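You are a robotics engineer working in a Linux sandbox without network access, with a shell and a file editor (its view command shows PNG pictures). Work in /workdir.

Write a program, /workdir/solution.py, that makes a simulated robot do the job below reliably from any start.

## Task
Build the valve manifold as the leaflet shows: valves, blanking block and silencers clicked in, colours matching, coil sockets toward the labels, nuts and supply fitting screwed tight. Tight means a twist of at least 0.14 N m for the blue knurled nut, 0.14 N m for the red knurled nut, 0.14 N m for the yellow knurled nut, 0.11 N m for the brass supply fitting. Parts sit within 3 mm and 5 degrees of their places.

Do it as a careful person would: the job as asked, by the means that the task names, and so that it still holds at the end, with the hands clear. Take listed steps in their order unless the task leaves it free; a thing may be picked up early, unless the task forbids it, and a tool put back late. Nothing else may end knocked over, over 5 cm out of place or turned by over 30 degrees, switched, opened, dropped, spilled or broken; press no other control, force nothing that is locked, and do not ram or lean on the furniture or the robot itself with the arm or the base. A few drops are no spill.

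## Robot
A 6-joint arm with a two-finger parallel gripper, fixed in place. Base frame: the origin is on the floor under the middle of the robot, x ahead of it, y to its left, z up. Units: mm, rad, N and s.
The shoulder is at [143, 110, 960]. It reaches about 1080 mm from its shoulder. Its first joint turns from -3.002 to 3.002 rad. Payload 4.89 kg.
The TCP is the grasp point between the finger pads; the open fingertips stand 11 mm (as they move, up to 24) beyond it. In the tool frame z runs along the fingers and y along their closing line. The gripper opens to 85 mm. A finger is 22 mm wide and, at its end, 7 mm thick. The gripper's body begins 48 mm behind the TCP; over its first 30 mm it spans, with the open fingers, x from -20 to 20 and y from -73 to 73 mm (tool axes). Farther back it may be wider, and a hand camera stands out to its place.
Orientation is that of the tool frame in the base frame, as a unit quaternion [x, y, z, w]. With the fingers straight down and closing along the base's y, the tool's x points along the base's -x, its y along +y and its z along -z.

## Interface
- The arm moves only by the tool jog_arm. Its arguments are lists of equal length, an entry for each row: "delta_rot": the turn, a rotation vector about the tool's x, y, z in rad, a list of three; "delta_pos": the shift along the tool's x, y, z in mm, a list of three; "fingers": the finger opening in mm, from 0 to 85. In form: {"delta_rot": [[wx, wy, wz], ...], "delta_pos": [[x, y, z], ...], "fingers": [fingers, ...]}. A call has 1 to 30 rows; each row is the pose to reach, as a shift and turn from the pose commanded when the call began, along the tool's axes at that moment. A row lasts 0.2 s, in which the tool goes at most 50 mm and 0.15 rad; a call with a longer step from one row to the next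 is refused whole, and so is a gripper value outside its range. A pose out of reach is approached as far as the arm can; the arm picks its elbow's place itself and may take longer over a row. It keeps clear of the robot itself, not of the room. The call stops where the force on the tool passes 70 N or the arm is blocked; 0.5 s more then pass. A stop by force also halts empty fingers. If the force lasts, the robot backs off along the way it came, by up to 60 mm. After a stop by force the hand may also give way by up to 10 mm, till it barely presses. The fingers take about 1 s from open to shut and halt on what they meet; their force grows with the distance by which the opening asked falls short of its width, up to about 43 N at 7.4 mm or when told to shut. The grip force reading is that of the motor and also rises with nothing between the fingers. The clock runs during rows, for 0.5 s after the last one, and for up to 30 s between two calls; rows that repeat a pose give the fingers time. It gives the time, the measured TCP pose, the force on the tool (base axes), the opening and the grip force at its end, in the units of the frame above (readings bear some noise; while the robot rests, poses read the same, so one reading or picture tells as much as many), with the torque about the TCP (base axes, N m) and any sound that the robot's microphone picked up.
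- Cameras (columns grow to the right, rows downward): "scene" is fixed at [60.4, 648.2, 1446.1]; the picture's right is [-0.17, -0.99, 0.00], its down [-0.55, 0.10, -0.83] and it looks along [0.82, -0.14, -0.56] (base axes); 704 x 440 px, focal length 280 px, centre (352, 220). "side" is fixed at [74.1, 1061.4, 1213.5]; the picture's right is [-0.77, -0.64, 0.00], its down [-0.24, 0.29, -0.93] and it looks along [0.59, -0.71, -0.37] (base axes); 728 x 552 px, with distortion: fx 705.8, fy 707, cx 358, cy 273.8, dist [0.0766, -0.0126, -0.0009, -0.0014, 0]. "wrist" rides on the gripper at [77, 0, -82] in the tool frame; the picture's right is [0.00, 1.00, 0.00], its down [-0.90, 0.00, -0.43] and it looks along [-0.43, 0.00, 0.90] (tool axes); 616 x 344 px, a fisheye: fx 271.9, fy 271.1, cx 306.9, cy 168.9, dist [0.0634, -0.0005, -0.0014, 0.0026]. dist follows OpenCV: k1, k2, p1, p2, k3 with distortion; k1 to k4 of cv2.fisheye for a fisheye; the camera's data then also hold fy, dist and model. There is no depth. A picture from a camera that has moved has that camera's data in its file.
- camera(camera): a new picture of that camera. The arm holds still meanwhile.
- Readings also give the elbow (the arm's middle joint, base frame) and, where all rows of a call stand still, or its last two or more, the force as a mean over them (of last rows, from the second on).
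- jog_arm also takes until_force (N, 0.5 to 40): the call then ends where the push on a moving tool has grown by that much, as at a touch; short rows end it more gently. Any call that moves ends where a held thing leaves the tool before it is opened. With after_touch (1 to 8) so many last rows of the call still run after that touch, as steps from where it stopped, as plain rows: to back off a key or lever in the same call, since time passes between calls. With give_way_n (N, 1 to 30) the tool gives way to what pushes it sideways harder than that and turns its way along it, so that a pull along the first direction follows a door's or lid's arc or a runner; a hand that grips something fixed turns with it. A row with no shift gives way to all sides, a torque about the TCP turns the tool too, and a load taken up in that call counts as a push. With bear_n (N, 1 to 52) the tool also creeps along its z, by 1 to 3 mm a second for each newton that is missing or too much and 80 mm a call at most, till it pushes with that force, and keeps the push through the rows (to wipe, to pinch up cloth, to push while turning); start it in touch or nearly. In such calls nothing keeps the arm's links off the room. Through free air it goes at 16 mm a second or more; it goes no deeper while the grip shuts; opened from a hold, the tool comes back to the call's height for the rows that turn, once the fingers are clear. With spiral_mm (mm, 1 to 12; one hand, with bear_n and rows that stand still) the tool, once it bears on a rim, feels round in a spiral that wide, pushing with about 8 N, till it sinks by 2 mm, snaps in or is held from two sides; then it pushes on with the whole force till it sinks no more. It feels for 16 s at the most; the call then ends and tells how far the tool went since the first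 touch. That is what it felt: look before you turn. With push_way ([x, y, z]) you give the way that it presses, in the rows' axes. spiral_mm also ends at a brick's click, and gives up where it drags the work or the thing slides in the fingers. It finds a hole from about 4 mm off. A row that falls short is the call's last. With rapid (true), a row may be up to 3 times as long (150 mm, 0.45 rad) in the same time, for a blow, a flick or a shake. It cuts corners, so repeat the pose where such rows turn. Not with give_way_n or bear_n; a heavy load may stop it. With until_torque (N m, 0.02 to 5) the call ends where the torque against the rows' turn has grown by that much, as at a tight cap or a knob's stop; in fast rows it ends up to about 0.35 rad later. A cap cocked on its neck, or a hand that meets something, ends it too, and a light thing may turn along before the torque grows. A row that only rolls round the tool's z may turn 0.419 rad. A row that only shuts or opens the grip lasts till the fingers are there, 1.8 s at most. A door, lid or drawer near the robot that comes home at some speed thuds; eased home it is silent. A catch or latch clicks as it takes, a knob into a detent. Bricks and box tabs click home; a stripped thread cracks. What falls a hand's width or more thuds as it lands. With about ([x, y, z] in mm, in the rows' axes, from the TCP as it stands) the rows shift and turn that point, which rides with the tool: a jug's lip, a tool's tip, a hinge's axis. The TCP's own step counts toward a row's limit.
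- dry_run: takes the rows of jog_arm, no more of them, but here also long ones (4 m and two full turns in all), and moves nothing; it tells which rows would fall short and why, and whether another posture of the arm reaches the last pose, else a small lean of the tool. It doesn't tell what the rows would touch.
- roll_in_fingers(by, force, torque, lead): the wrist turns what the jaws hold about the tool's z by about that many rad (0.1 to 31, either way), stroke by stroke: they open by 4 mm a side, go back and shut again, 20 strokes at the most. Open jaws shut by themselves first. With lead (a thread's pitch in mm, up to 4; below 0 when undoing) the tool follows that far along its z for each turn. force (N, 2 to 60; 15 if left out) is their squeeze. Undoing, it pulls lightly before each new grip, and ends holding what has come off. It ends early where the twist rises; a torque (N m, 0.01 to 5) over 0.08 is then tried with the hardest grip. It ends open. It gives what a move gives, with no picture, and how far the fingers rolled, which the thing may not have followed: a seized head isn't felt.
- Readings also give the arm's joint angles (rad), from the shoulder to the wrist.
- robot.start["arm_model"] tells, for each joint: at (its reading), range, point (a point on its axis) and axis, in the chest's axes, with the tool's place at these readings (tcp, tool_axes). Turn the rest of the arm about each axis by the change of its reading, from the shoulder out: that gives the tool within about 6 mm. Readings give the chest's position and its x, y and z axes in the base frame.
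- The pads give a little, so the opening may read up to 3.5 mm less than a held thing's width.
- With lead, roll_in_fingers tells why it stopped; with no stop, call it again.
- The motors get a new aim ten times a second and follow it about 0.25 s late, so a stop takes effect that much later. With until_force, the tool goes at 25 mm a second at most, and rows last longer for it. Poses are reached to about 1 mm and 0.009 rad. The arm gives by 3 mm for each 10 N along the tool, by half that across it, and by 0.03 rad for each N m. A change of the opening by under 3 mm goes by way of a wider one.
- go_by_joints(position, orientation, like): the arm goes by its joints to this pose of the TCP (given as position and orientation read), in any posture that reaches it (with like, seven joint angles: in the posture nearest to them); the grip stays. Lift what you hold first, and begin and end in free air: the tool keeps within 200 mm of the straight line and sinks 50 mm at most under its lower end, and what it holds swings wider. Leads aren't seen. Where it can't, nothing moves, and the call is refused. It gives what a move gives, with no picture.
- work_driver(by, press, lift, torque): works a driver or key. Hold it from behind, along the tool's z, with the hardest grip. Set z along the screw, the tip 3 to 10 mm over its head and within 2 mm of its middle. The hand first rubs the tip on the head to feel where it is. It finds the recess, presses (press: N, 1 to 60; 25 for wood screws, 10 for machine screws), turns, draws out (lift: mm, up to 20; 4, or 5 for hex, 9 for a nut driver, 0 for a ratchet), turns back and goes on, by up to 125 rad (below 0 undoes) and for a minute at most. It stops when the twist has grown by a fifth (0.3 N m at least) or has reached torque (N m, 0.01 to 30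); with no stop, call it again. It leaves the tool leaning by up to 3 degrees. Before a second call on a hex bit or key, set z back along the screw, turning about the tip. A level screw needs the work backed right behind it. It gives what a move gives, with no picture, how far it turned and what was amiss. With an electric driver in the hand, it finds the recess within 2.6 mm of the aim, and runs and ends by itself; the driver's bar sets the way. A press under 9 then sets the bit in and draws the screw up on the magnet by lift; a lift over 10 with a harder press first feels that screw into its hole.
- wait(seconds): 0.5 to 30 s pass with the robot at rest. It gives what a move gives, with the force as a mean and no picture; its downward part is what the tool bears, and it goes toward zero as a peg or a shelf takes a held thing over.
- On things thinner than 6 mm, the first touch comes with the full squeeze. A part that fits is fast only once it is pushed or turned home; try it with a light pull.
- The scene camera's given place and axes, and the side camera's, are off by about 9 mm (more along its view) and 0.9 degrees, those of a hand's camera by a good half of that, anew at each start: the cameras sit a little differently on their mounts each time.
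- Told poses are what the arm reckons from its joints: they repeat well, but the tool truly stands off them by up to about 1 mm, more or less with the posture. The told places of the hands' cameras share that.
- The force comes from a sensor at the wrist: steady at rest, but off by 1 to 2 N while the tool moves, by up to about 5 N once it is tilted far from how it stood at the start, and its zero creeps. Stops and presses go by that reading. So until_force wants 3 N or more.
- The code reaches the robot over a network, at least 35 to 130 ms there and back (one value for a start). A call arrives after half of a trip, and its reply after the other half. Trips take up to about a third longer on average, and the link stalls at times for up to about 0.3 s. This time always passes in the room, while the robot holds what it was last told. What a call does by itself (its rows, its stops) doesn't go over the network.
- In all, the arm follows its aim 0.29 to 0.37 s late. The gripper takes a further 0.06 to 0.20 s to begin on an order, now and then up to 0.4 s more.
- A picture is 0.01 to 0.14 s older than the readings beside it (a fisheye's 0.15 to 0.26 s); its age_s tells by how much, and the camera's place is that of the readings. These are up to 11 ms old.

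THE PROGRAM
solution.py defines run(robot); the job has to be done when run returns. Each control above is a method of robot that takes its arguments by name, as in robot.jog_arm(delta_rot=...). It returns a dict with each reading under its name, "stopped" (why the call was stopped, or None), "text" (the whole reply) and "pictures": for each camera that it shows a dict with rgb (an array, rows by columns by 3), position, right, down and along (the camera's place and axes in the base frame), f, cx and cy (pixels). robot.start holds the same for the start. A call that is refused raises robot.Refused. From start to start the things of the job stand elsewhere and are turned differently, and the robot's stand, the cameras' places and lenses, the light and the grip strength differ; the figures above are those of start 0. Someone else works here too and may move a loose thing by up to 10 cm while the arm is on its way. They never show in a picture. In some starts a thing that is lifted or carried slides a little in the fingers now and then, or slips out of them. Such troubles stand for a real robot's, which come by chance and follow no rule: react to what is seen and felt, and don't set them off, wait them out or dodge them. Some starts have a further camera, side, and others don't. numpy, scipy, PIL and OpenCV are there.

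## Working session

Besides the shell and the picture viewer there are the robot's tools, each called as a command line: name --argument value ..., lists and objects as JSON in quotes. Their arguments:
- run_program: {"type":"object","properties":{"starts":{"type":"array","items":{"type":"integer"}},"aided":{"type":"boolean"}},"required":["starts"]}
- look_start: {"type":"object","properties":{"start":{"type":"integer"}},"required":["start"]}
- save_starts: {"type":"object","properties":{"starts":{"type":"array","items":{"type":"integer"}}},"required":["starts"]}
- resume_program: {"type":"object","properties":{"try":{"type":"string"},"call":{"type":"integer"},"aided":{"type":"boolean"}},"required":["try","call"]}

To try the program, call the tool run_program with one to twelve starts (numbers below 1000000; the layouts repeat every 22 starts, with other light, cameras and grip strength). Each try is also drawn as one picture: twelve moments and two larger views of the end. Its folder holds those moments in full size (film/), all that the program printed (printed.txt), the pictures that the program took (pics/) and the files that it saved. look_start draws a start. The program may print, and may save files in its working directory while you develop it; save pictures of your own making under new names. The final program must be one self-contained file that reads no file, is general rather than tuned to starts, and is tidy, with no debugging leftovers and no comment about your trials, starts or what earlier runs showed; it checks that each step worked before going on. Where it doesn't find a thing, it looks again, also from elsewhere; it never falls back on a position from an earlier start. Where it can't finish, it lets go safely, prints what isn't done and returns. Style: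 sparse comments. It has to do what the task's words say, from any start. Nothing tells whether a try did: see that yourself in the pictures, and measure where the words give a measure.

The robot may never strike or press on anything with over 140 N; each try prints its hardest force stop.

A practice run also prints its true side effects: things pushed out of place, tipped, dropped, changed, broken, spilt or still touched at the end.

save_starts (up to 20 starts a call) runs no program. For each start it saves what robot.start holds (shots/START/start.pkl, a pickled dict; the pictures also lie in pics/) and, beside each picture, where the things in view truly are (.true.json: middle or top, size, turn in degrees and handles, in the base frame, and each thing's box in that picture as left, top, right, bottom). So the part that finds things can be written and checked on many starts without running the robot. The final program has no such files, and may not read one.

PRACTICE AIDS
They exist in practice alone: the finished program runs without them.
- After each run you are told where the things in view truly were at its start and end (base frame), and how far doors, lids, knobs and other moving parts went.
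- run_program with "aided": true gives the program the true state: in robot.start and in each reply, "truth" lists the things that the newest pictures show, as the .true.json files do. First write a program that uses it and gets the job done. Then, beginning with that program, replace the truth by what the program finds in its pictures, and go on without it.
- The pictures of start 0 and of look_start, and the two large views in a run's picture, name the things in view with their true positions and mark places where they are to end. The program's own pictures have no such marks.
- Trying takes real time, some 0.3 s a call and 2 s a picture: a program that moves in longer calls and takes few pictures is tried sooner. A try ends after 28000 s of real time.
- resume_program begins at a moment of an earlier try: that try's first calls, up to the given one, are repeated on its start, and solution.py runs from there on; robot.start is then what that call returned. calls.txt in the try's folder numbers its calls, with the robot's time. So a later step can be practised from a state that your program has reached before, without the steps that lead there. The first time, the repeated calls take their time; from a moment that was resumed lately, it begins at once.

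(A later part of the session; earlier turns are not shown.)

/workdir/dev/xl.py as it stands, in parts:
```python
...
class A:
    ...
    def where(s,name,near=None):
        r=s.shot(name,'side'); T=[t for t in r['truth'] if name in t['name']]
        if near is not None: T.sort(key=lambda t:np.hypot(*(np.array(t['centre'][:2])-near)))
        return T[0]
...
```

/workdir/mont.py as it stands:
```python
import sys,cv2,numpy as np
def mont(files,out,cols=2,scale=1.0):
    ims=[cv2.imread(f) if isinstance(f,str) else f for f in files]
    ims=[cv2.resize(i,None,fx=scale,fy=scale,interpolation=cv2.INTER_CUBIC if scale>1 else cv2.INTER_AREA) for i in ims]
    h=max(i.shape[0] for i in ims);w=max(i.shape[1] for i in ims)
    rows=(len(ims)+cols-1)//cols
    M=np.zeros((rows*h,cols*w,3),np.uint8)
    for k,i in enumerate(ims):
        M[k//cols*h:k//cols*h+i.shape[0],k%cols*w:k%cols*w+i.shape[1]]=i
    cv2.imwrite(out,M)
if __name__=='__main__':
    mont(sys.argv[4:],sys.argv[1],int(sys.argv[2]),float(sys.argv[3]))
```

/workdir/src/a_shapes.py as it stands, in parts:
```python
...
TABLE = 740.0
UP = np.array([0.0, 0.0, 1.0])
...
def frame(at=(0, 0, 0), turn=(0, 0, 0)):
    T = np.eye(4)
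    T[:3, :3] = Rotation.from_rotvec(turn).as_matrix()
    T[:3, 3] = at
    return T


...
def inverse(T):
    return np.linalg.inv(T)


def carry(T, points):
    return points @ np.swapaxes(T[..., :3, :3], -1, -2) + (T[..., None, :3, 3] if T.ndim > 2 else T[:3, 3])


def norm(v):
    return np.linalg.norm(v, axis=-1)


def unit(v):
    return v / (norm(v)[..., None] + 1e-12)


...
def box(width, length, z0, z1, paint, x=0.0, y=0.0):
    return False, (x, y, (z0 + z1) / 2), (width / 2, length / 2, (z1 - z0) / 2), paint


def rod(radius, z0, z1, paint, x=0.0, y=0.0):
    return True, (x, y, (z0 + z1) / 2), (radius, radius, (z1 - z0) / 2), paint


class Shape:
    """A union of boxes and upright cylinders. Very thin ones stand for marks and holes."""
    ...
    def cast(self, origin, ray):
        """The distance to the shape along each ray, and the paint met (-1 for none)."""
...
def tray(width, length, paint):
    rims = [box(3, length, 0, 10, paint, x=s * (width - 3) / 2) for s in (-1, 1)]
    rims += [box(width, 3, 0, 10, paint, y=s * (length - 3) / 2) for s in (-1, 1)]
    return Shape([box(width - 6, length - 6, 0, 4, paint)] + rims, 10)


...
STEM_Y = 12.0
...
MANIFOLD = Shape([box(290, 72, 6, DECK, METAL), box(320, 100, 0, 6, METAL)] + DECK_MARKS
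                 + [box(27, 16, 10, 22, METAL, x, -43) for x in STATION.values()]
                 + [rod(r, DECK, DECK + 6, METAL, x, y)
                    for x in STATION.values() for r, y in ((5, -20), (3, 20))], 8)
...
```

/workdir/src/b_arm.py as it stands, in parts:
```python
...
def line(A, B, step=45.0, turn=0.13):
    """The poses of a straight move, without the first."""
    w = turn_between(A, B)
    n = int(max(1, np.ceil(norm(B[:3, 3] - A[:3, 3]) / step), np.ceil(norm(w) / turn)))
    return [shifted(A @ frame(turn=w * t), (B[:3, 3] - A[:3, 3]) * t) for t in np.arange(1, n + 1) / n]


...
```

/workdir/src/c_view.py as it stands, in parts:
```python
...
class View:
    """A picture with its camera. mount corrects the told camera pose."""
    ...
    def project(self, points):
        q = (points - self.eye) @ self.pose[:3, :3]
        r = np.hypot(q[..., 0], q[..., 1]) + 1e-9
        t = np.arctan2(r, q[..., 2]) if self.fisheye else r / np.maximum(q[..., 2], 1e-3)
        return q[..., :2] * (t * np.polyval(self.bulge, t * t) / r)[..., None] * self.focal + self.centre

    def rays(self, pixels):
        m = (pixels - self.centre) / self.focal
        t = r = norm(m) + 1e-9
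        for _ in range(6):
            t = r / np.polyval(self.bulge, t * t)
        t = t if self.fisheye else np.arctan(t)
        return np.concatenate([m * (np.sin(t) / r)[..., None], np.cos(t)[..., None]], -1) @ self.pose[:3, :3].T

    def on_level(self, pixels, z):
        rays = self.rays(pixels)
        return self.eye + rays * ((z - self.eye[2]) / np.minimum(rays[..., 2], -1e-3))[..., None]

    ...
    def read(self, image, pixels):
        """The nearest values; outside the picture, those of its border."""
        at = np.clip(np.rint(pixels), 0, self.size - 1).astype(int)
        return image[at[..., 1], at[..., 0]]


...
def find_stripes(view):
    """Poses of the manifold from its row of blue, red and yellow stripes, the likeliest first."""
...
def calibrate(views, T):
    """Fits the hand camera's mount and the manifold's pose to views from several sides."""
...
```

```bash
cd /workdir
cat >> src/a_shapes.py <<'E'


def valve(paint):
    return Shape([box(24, 64, 0, 26, paint), box(24, 4.5, 26, 32, paint, y=29.75),
                  rod(4.8, 26, 52, METAL, y=STEM_Y), rod(3.6, 52, 64, METAL, y=STEM_Y),
                  rod(3.5, 26, 26.3, WHITE, y=-24)])


def nut(paint):
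    return Shape([rod(11, 0, 12, paint), rod(4.3, -0.1, 0, paint), rod(4.3, 12, 12.1, paint)], 2)


BLANK = Shape([box(24, 64, 0, 18, GREY), box(20, 8, 18, 18.1, WHITE, y=-20)])
COIL = Shape([box(24, 30, 0, 28, BLACK), box(18, 10, 7, 25, WHITE, y=-20),
              rod(5.5, -0.1, 0, BLACK), rod(5.5, 28, 28.1, BLACK)], 2.5)
SILENCER = Shape([rod(3.5, 0, 12, BLACK), rod(8, 12, 17, BLACK), rod(7.5, 17, 42, BRONZE)], 2)
FITTING = Shape([rod(4.5, 0, 8, BRASS), rod(11, 8, 24, BRASS), rod(7, 24, 29, CYAN),
                 rod(3.7, 29, 29.1, BLACK)], 2)
E
cat > dev/lib.py <<'E'
import pickle,json,glob,time,sys,os
sys.path.insert(0,'/workdir')
from mont import mont
exec(''.join(open(f).read() for f in sorted(glob.glob('/workdir/src/[a-z]_*.py'))))
SURVEYS={int(f.split('start')[1].split('/')[0]):f for f in sorted(glob.glob('/workdir/runs/*/survey.pkl'))}
def truths(d):
    seen={}
    for s in d['shots']:
        for t in s['truth']: seen[(t['name'],tuple(t['centre']))]=t
    return list(seen.values())
def yaw_of(T): return np.degrees(np.arctan2(T[1,0],T[0,0]))
E
cat > dev/t6.py <<'E'
exec(open('dev/lib.py').read())
cal={}
for s,f in sorted(SURVEYS.items()):
    d=pickle.load(open(f,'rb'))
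    V=[View(x['pic'],hand=x['hand']) for x in d['shots']]
    M=find_stripes(V[5])[0][1]
    t=time.time(); mount,M,e=calibrate(V,M); t=time.time()-t
    tr=truths(d); w=[x for x in tr if 'white fit' in x['name']][0]
    Mt=frame(w['centre'][:2]+[740],UP*np.radians(w['yaw']))@frame([-240,140,0])
    D=inverse(Mt)@M
    print(s,mount.round(3),'err',D[:2,3].round(2),round(yaw_of(D),2),round(e,2),round(t,1))
    cal[s]=(mount,M,Mt)
print({x['name']:x['size'] for x in tr})
pickle.dump(cal,open('dev/cal.pkl','wb'))
E
python3 dev/t6.py
```

```text
0 [-3.6230e+00 -2.7080e+00  1.0057e+01 -4.0000e-03  8.0000e-03 -2.0000e-03] err [-0.57  0.41] -0.03 0.19 3.1
1 [-0.289 -1.132  4.867  0.005  0.007  0.   ] err [-0.15 -0.94] 0.0 0.27 2.6
3 [-2.601e+00 -1.962e+00 -4.962e+00 -3.000e-03  6.000e-03 -7.000e-03] err [ 0.58 -0.02] -0.07 0.27 2.7
4 [ 2.616e+00  1.278e+00 -5.940e-01  0.000e+00  6.000e-03 -1.000e-03] err [ 0.34 -1.03] 0.02 0.26 2.9
6 [-1.769e+00  4.028e+00  3.390e+00 -6.000e-03 -4.000e-03 -2.000e-03] err [-0.11  0.65] 0.0 0.22 2.7
10 [-2.35e+00  4.78e-01  3.93e-01 -6.00e-03 -2.00e-03  2.00e-03] err [0.29 1.04] -0.01 0.31 2.5
11 [-6.843e+00 -3.438e+00  8.070e-01 -1.000e-02  1.000e-03 -6.000e-03] err [-1.22 -0.96] 0.03 0.27 2.5
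13 [-1.647e+00  6.781e+00 -1.881e+00 -5.000e-03  3.000e-03 -3.000e-03] err [-1.11 -0.05] 0.06 0.23 2.5
15 [ 1.199e+00  1.614e+00 -1.402e+00 -9.000e-03 -1.000e-03 -5.000e-03] err [-0.79  0.97] 0.07 0.2 2.6
16 [-0.248  0.601  0.647 -0.007 -0.003  0.002] err [-0.48 -0.82] -0.05 0.24 2.6
18 [ 5.180e+00  6.226e+00 -4.605e+00 -2.000e-03  5.000e-03  0.000e+00] err [-0.35 -1.79] 0.07 0.35 2.6
19 [7.800e-02 1.547e+00 7.654e+00 6.000e-03 4.000e-03 7.000e-03] err [-0.44  0.93] -0.05 0.21 2.4
20 [ 2.144  2.762  1.377 -0.003  0.004 -0.012] err [-0.98 -1.35] 0.0 0.23 2.4
{'black solenoid coil': [24.0, 40.0, 28.0], 'blue air valve': [24.0, 64.0, 64.0], 'blue knurled nut': [22.0, 22.0, 12.0], 'red air valve': [24.0, 64.0, 64.0], 'red knurled nut': [22.0, 22.0, 12.0], 'yellow air valve': [24.0, 64.0, 64.0], 'yellow knurled nut': [22.0, 22.0, 12.0], 'grey blanking block': [24.0, 64.0, 18.0], 'bronze silencer': [16.0, 16.0, 42.0], 'brass supply fitting': [22.0, 22.0, 29.0], 'black valve tray': [170.0, 210.0, 10.0], 'flat screwdriver': [214.0, 34.0, 31.0], 'leaflet': [420.0, 193.0, 265.0], 'white fitting block': [160.0, 40.0, 18.0], 'cream coil tray': [190.0, 150.0, 10.0]}
```

```bash
cd /workdir && cat > dev/t7.py <<'E'
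exec(open('dev/lib.py').read())
cal=pickle.load(open('dev/cal.pkl','rb'))
ims=[]
for s,f in sorted(SURVEYS.items())[:12]:
    d=pickle.load(open(f,'rb')); mount,M,_=cal[s]
    V=[View(x['pic'],mount,hand=x['hand']) for x in d['shots']]
    xs=np.arange(-700,700,2.5); ys=np.arange(450,-350,-2.5)
    P=carry(M,np.dstack([*np.meshgrid(xs,ys),np.zeros((len(ys),len(xs)))]))
    best=np.zeros(P.shape[:2]); out=np.zeros(P.shape,np.uint8)
    for v in V:
        px=v.project(P); w=v.read(v.clear,px)/norm((P-v.eye)[...,:2])
        m=w>best; out[m]=v.read(v.rgb,px)[m]; best=np.maximum(best,w)
    out=np.ascontiguousarray(out[...,::-1])
    for x in range(-600,601,200): cv2.line(out,(int((x+700)/2.5),0),(int((x+700)/2.5),8),(0,0,255))
    for y in range(-300,401,100): cv2.line(out,(0,int((450-y)/2.5)),(8,int((450-y)/2.5)),(0,0,255))
    cv2.putText(out,str(s),(10,30),0,1,(0,255,255),2)
    ims.append(out)
mont(ims,'v/a.png',3,1)
E
python3 dev/t7.py
```

```text
(no output)
```

View /workdir/v/a.png

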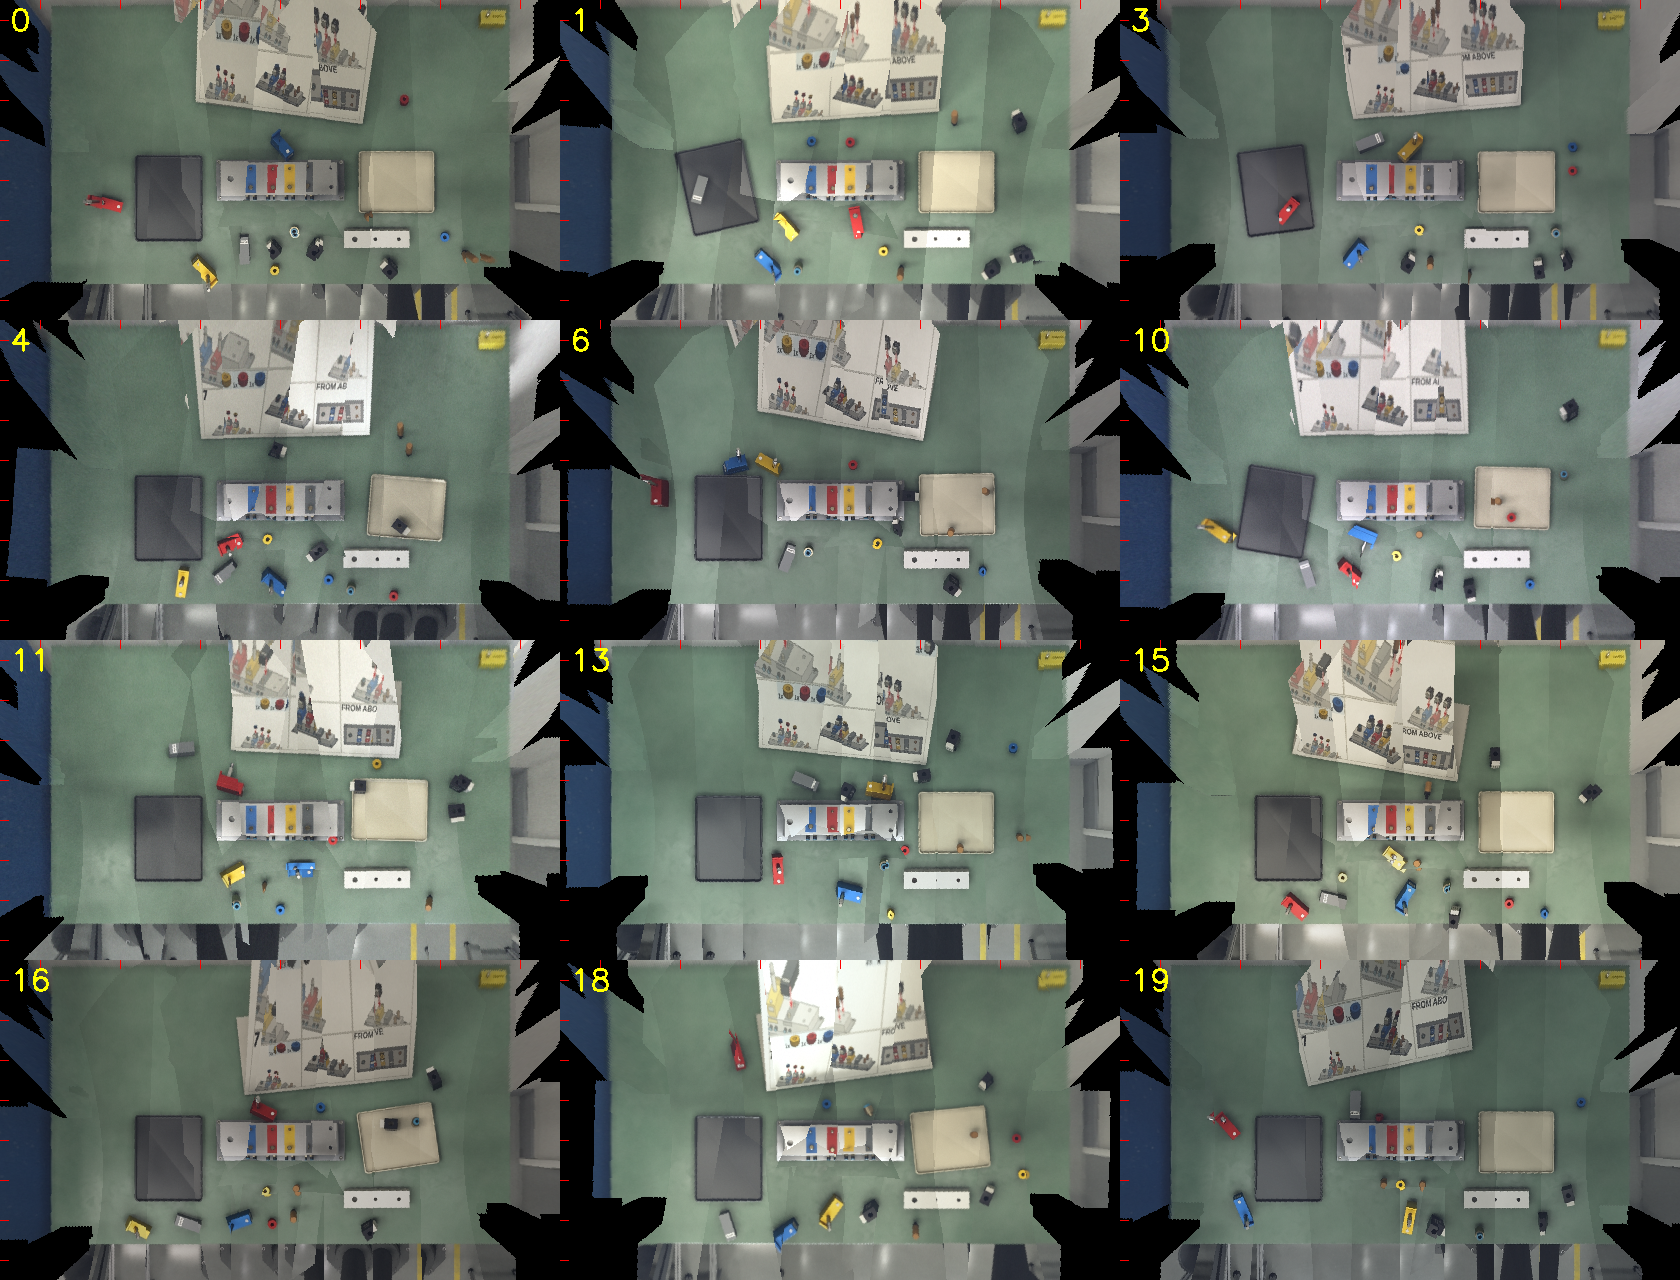

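```bash
cd /workdir && cat > dev/t8.py <<'E'
exec(open('dev/lib.py').read())
cal=pickle.load(open('dev/cal.pkl','rb'))
SLATE=12
NAMES='GREEN RED YELLOW BLUE CYAN BRONZE BRASS BLACK GREY WHITE CREAM METAL SLATE'.split()
def shape_of(n):
    c={'red':RED,'blue':BLUE,'yellow':YELLOW}.get(n.split()[0])
    if 'air valve' in n: return valve(c)
    if 'nut' in n: return nut(c)
    if 'solenoid' in n: return COIL
    if 'blank' in n: return BLANK
    if 'silen' in n: return SILENCER
    if 'supply' in n: return FITTING
    if 'white fit' in n: return Shape([box(160,40,0,18,WHITE)])
    if 'cream' in n: return tray(190,150,CREAM)
    if 'valve tray' in n: return tray(170,210,SLATE)
data={k:[] for k in range(13)}
for s,f in sorted(SURVEYS.items()):
    d=pickle.load(open(f,'rb')); mount,M,Mt=cal[s]
    V=[View(x['pic'],mount,hand=x['hand']) for x in d['shots']]
    things=[(MANIFOLD,M,True)]
    for t in truths(d):
        sh=shape_of(t['name'])
        if sh is None: continue
        T=M@inverse(Mt)@frame(t['centre'],UP*np.radians(t['yaw']))@frame(-sh.middle)
        things.append((sh,T,t['tilt']==0))
    for v in V:
        px=v.pixels; rays=v.rays(px); P=carry(inverse(M),v.on_level(px,TABLE))
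        lab=np.where((abs(P[...,0])<560)&(P[...,1]>-250)&(P[...,1]<100),0,-1); depth=np.full(lab.shape,1e9)
        for sh,T,ok in things:
            I=inverse(T); c=carry(T,sh.middle)-v.eye
            m=(rays@unit(c))>np.cos(np.arcsin(min(1,(sh.radius+3)/norm(c)))) if norm(c)>sh.radius+3 else np.ones(lab.shape,bool)
            if not ok: lab[m]=-1; depth[m]=0; continue
            dd,p=sh.cast(carry(I,v.eye),rays[m]@I[:3,:3].T)
            w=dd<depth[m]; l=lab[m]; l[w]=p[w]; lab[m]=l; depth[m]=np.minimum(depth[m],dd)
        lab[~v.clear]=-1; lab[(depth>450)&(depth<1e8)]=-1
        g=np.median(v.smooth[lab==0],0)
        for k in range(13):
            m=cv2.erode((lab==k).astype(np.uint8),np.ones((3,3),np.uint8))>0
            x=v.smooth[m]
            if len(x)>300: x=x[np.random.choice(len(x),300,replace=False)]
            data[k].append(np.c_[x,np.tile(g,(len(x),1)),np.full(len(x),s)])
    print(s,g)
data={k:np.vstack(v) for k,v in data.items()}
pickle.dump(data,open('dev/colours.pkl','wb'))
import matplotlib; matplotlib.use('Agg')
E
sed -i '$d' dev/t8.py; python3 dev/t8.py; cat > dev/t9.py <<'E'
import pickle,numpy as np,cv2
from mont import mont
data=pickle.load(open('dev/colours.pkl','rb'))
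NAMES='GREEN RED YELLOW BLUE CYAN BRONZE BRASS BLACK GREY WHITE CREAM METAL SLATE'.split()
A=np.zeros((800,800,3),np.uint8);B=A.copy()
cols=[(0,160,0),(0,0,255),(0,255,255),(255,80,0),(255,255,0),(0,100,200),(0,170,170),(90,90,90),(200,0,200),(255,255,255),(160,220,255),(180,180,180),(120,0,120)]
for k,x in data.items():
    l=np.log((x[:,:3]+8)/(x[:,3:6]+8))
    f=np.c_[l[:,0]-l[:,1],l[:,2]-l[:,1],l.mean(1)]
    print(NAMES[k].ljust(7),len(x),np.percentile(f,[5,50,95],axis=0).T.round(2).tolist())
    for p in f[np.random.choice(len(f),1200)]:
        cv2.circle(A,(int(300+p[0]*300),int(400-p[1]*300)),1,cols[k],-1)
        cv2.circle(B,(int(400+p[1]*300),int(400-p[2]*300)),1,cols[k],-1)
mont([A,B],'v/a.png',2)
E
python3 dev/t9.py
```

```text
0 [ 96.00347  113.075836  96.738556]
1 [120.79927 140.50256 120.57445]
3 [103.98077 120.494   108.27026]
4 [ 96.26731 113.966   101.73861]
6 [ 93.1646  108.87389  98.771  ]
10 [114.640495 134.01059  123.755554]
11 [113.4216  133.9302  116.50084]
13 [108.87384  131.25278  115.911865]
15 [106.165665 122.15991  101.06856 ]
16 [ 94.41306 109.66407  94.66456]
18 [100.33941  119.32382  102.051285]
19 [78.19549 93.7181  84.32481]
20 [ 93.26507 107.92898  94.53212]
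GREEN   46800 [[-0.03, 0.0, 0.04], [-0.02, 0.0, 0.03], [-0.29, 0.0, 0.18]]
RED     37898 [[0.49, 0.92, 1.14], [0.1, 0.15, 0.27], [-0.8, -0.26, -0.05]]
YELLOW  36257 [[0.15, 0.3, 0.35], [-0.8, -0.62, -0.18], [-0.6, 0.05, 0.41]]
BLUE    36797 [[-0.42, -0.25, -0.1], [0.34, 0.49, 0.54], [-0.81, -0.13, 0.08]]
CYAN    2296 [[-0.34, -0.24, -0.1], [0.2, 0.26, 0.3], [-0.55, -0.06, 0.31]]
BRONZE  18641 [[0.24, 0.36, 0.41], [-0.24, -0.15, -0.03], [-0.62, -0.25, 0.12]]
BRASS   8936 [[-0.01, 0.06, 0.2], [-0.08, -0.01, 0.13], [-0.73, -0.52, 0.33]]
BLACK   26054 [[0.0, 0.08, 0.14], [0.12, 0.23, 0.33], [-1.04, -0.73, -0.38]]
GREY    39200 [[0.06, 0.11, 0.14], [0.1, 0.13, 0.17], [-0.62, -0.18, 0.2]]
WHITE   32261 [[0.09, 0.14, 0.17], [0.04, 0.08, 0.12], [-0.28, 0.52, 0.67]]
CREAM   27107 [[0.15, 0.18, 0.2], [-0.03, -0.02, 0.01], [-0.07, 0.33, 0.48]]
METAL   41059 [[0.08, 0.14, 0.18], [0.06, 0.1, 0.16], [-0.46, 0.19, 0.51]]
SLATE   26208 [[0.05, 0.12, 0.14], [0.11, 0.15, 0.21], [-0.79, -0.31, -0.07]]
```

View /workdir/v/a.png

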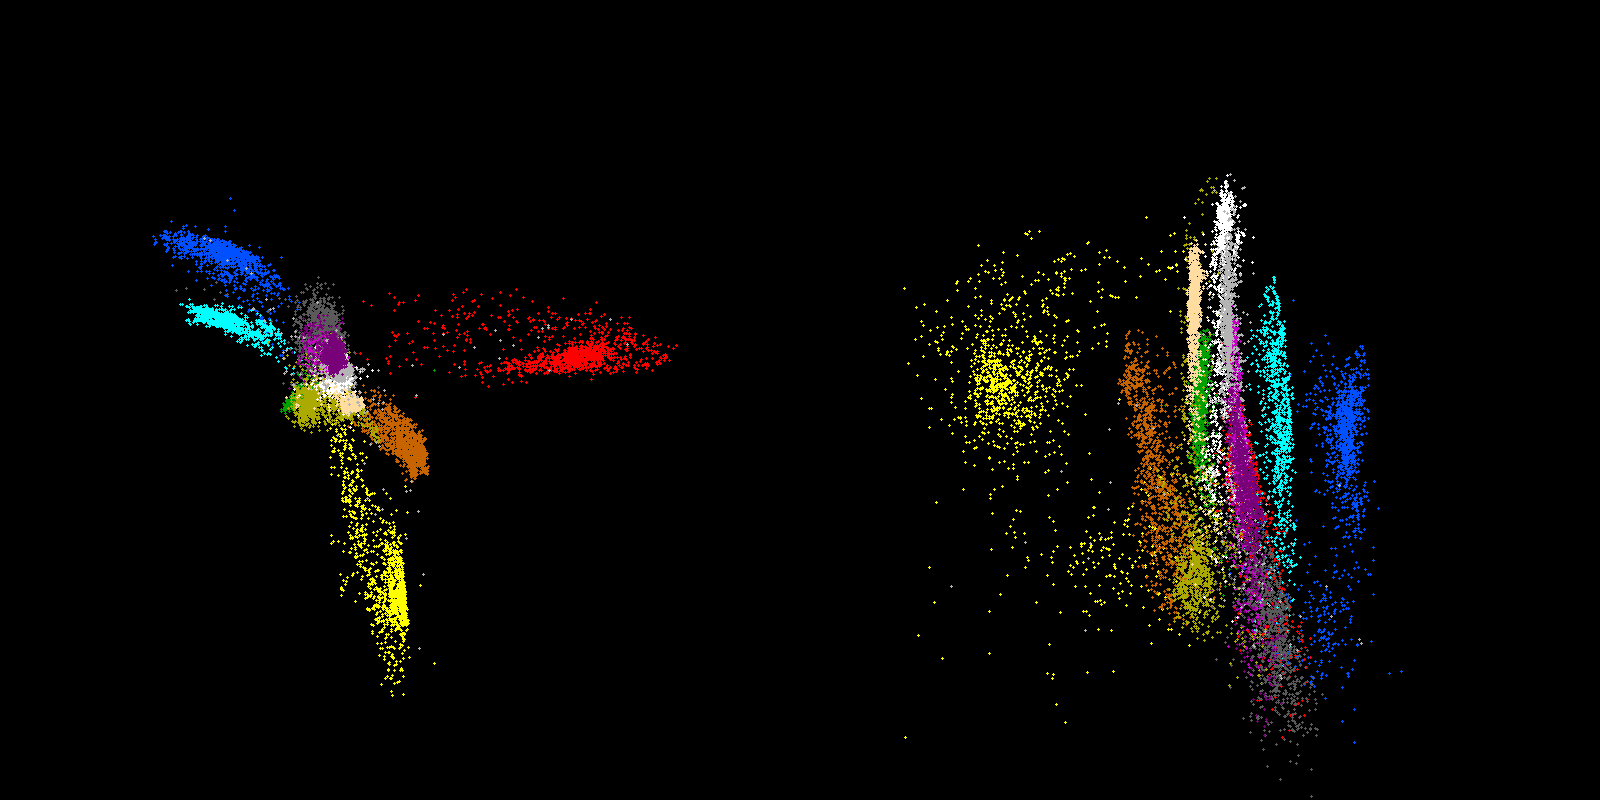

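```bash
cd /workdir && cat > dev/t10.py <<'E'
import pickle,numpy as np
data=pickle.load(open('dev/colours.pkl','rb'))
NAMES='GREEN RED YELLOW BLUE CYAN BRONZE BRASS BLACK GREY WHITE CREAM METAL SLATE'.split()
for k,x in data.items():
    l=np.log((x[:,:3]+8)/(x[:,3:6]+8))
    f=np.c_[l[:,0]-l[:,1],l[:,2]-l[:,1],l.mean(1)]
    o=np.argsort(f[:,2]); n=len(o); out=[]
    for a,b in ((.02,.12),(.2,.3),(.45,.55),(.88,.98)):
        g=f[o[int(a*n):int(b*n)]]; out.append((np.median(g,0).round(2).tolist(),(1.48*np.median(abs(g-np.median(g,0)),0))[:2].round(2).tolist()))
    print(NAMES[k].ljust(7),*out)
E
python3 dev/t10.py; python3 - <<'E'
import pickle,cv2,numpy as np,sys
sys.path.insert(0,'/workdir')
from mont import mont
ims=[]
for s,i in ((15,2),(18,5),(18,8),(19,7),(13,5),(6,5)):
    d=pickle.load(open(f'/workdir/runs/014_start{s}/survey.pkl','rb'))
    ims.append(d['shots'][i]['pic']['rgb'][...,::-1])
mont(ims,'/workdir/v/a.png',2,1.5)
E
```

```text
GREEN   ([-0.01, 0.01, -0.25], [0.02, 0.02]) ([-0.01, -0.0, -0.1], [0.02, 0.01]) ([-0.0, -0.0, 0.0], [0.01, 0.01]) ([0.03, 0.01, 0.17], [0.01, 0.01])
RED     ([0.63, 0.25, -0.74], [0.24, 0.06]) ([0.94, 0.16, -0.38], [0.1, 0.04]) ([0.93, 0.14, -0.26], [0.07, 0.03]) ([0.97, 0.12, -0.07], [0.19, 0.02])
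YELLOW  ([0.18, -0.29, -0.55], [0.04, 0.15]) ([0.31, -0.65, -0.08], [0.03, 0.09]) ([0.32, -0.66, 0.05], [0.03, 0.07]) ([0.21, -0.53, 0.37], [0.06, 0.16])
BLUE    ([-0.22, 0.41, -0.77], [0.09, 0.06]) ([-0.28, 0.49, -0.32], [0.08, 0.04]) ([-0.24, 0.48, -0.13], [0.06, 0.03]) ([-0.27, 0.5, 0.06], [0.16, 0.04])
CYAN    ([-0.26, 0.27, -0.5], [0.07, 0.04]) ([-0.28, 0.27, -0.23], [0.04, 0.02]) ([-0.29, 0.27, -0.06], [0.06, 0.03]) ([-0.13, 0.25, 0.26], [0.06, 0.02])
BRONZE  ([0.28, -0.08, -0.59], [0.04, 0.06]) ([0.33, -0.1, -0.44], [0.04, 0.06]) ([0.38, -0.15, -0.25], [0.03, 0.04]) ([0.38, -0.21, 0.1], [0.04, 0.03])
BRASS   ([0.02, -0.0, -0.71], [0.03, 0.05]) ([0.02, -0.02, -0.61], [0.02, 0.05]) ([0.05, -0.0, -0.52], [0.02, 0.04]) ([0.17, -0.03, 0.27], [0.02, 0.02])
BLACK   ([0.04, 0.28, -1.01], [0.04, 0.06]) ([0.06, 0.26, -0.86], [0.03, 0.04]) ([0.08, 0.23, -0.73], [0.03, 0.05]) ([0.11, 0.16, -0.43], [0.03, 0.04])
GREY    ([0.08, 0.15, -0.53], [0.02, 0.03]) ([0.11, 0.14, -0.28], [0.02, 0.02]) ([0.11, 0.13, -0.18], [0.02, 0.02]) ([0.12, 0.11, 0.18], [0.01, 0.01])
WHITE   ([0.1, 0.05, -0.23], [0.03, 0.02]) ([0.14, 0.06, 0.23], [0.02, 0.02]) ([0.13, 0.08, 0.52], [0.01, 0.02]) ([0.16, 0.09, 0.65], [0.01, 0.02])
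CREAM   ([0.16, -0.02, 0.01], [0.02, 0.02]) ([0.17, -0.02, 0.24], [0.02, 0.01]) ([0.19, -0.02, 0.33], [0.01, 0.01]) ([0.19, -0.02, 0.46], [0.01, 0.01])
METAL   ([0.11, 0.14, -0.4], [0.03, 0.03]) ([0.13, 0.11, -0.08], [0.02, 0.04]) ([0.15, 0.09, 0.19], [0.02, 0.01]) ([0.14, 0.1, 0.48], [0.02, 0.01])
SLATE   ([0.07, 0.2, -0.72], [0.03, 0.04]) ([0.11, 0.17, -0.43], [0.02, 0.02]) ([0.12, 0.16, -0.31], [0.02, 0.02]) ([0.13, 0.12, -0.09], [0.01, 0.01])
```

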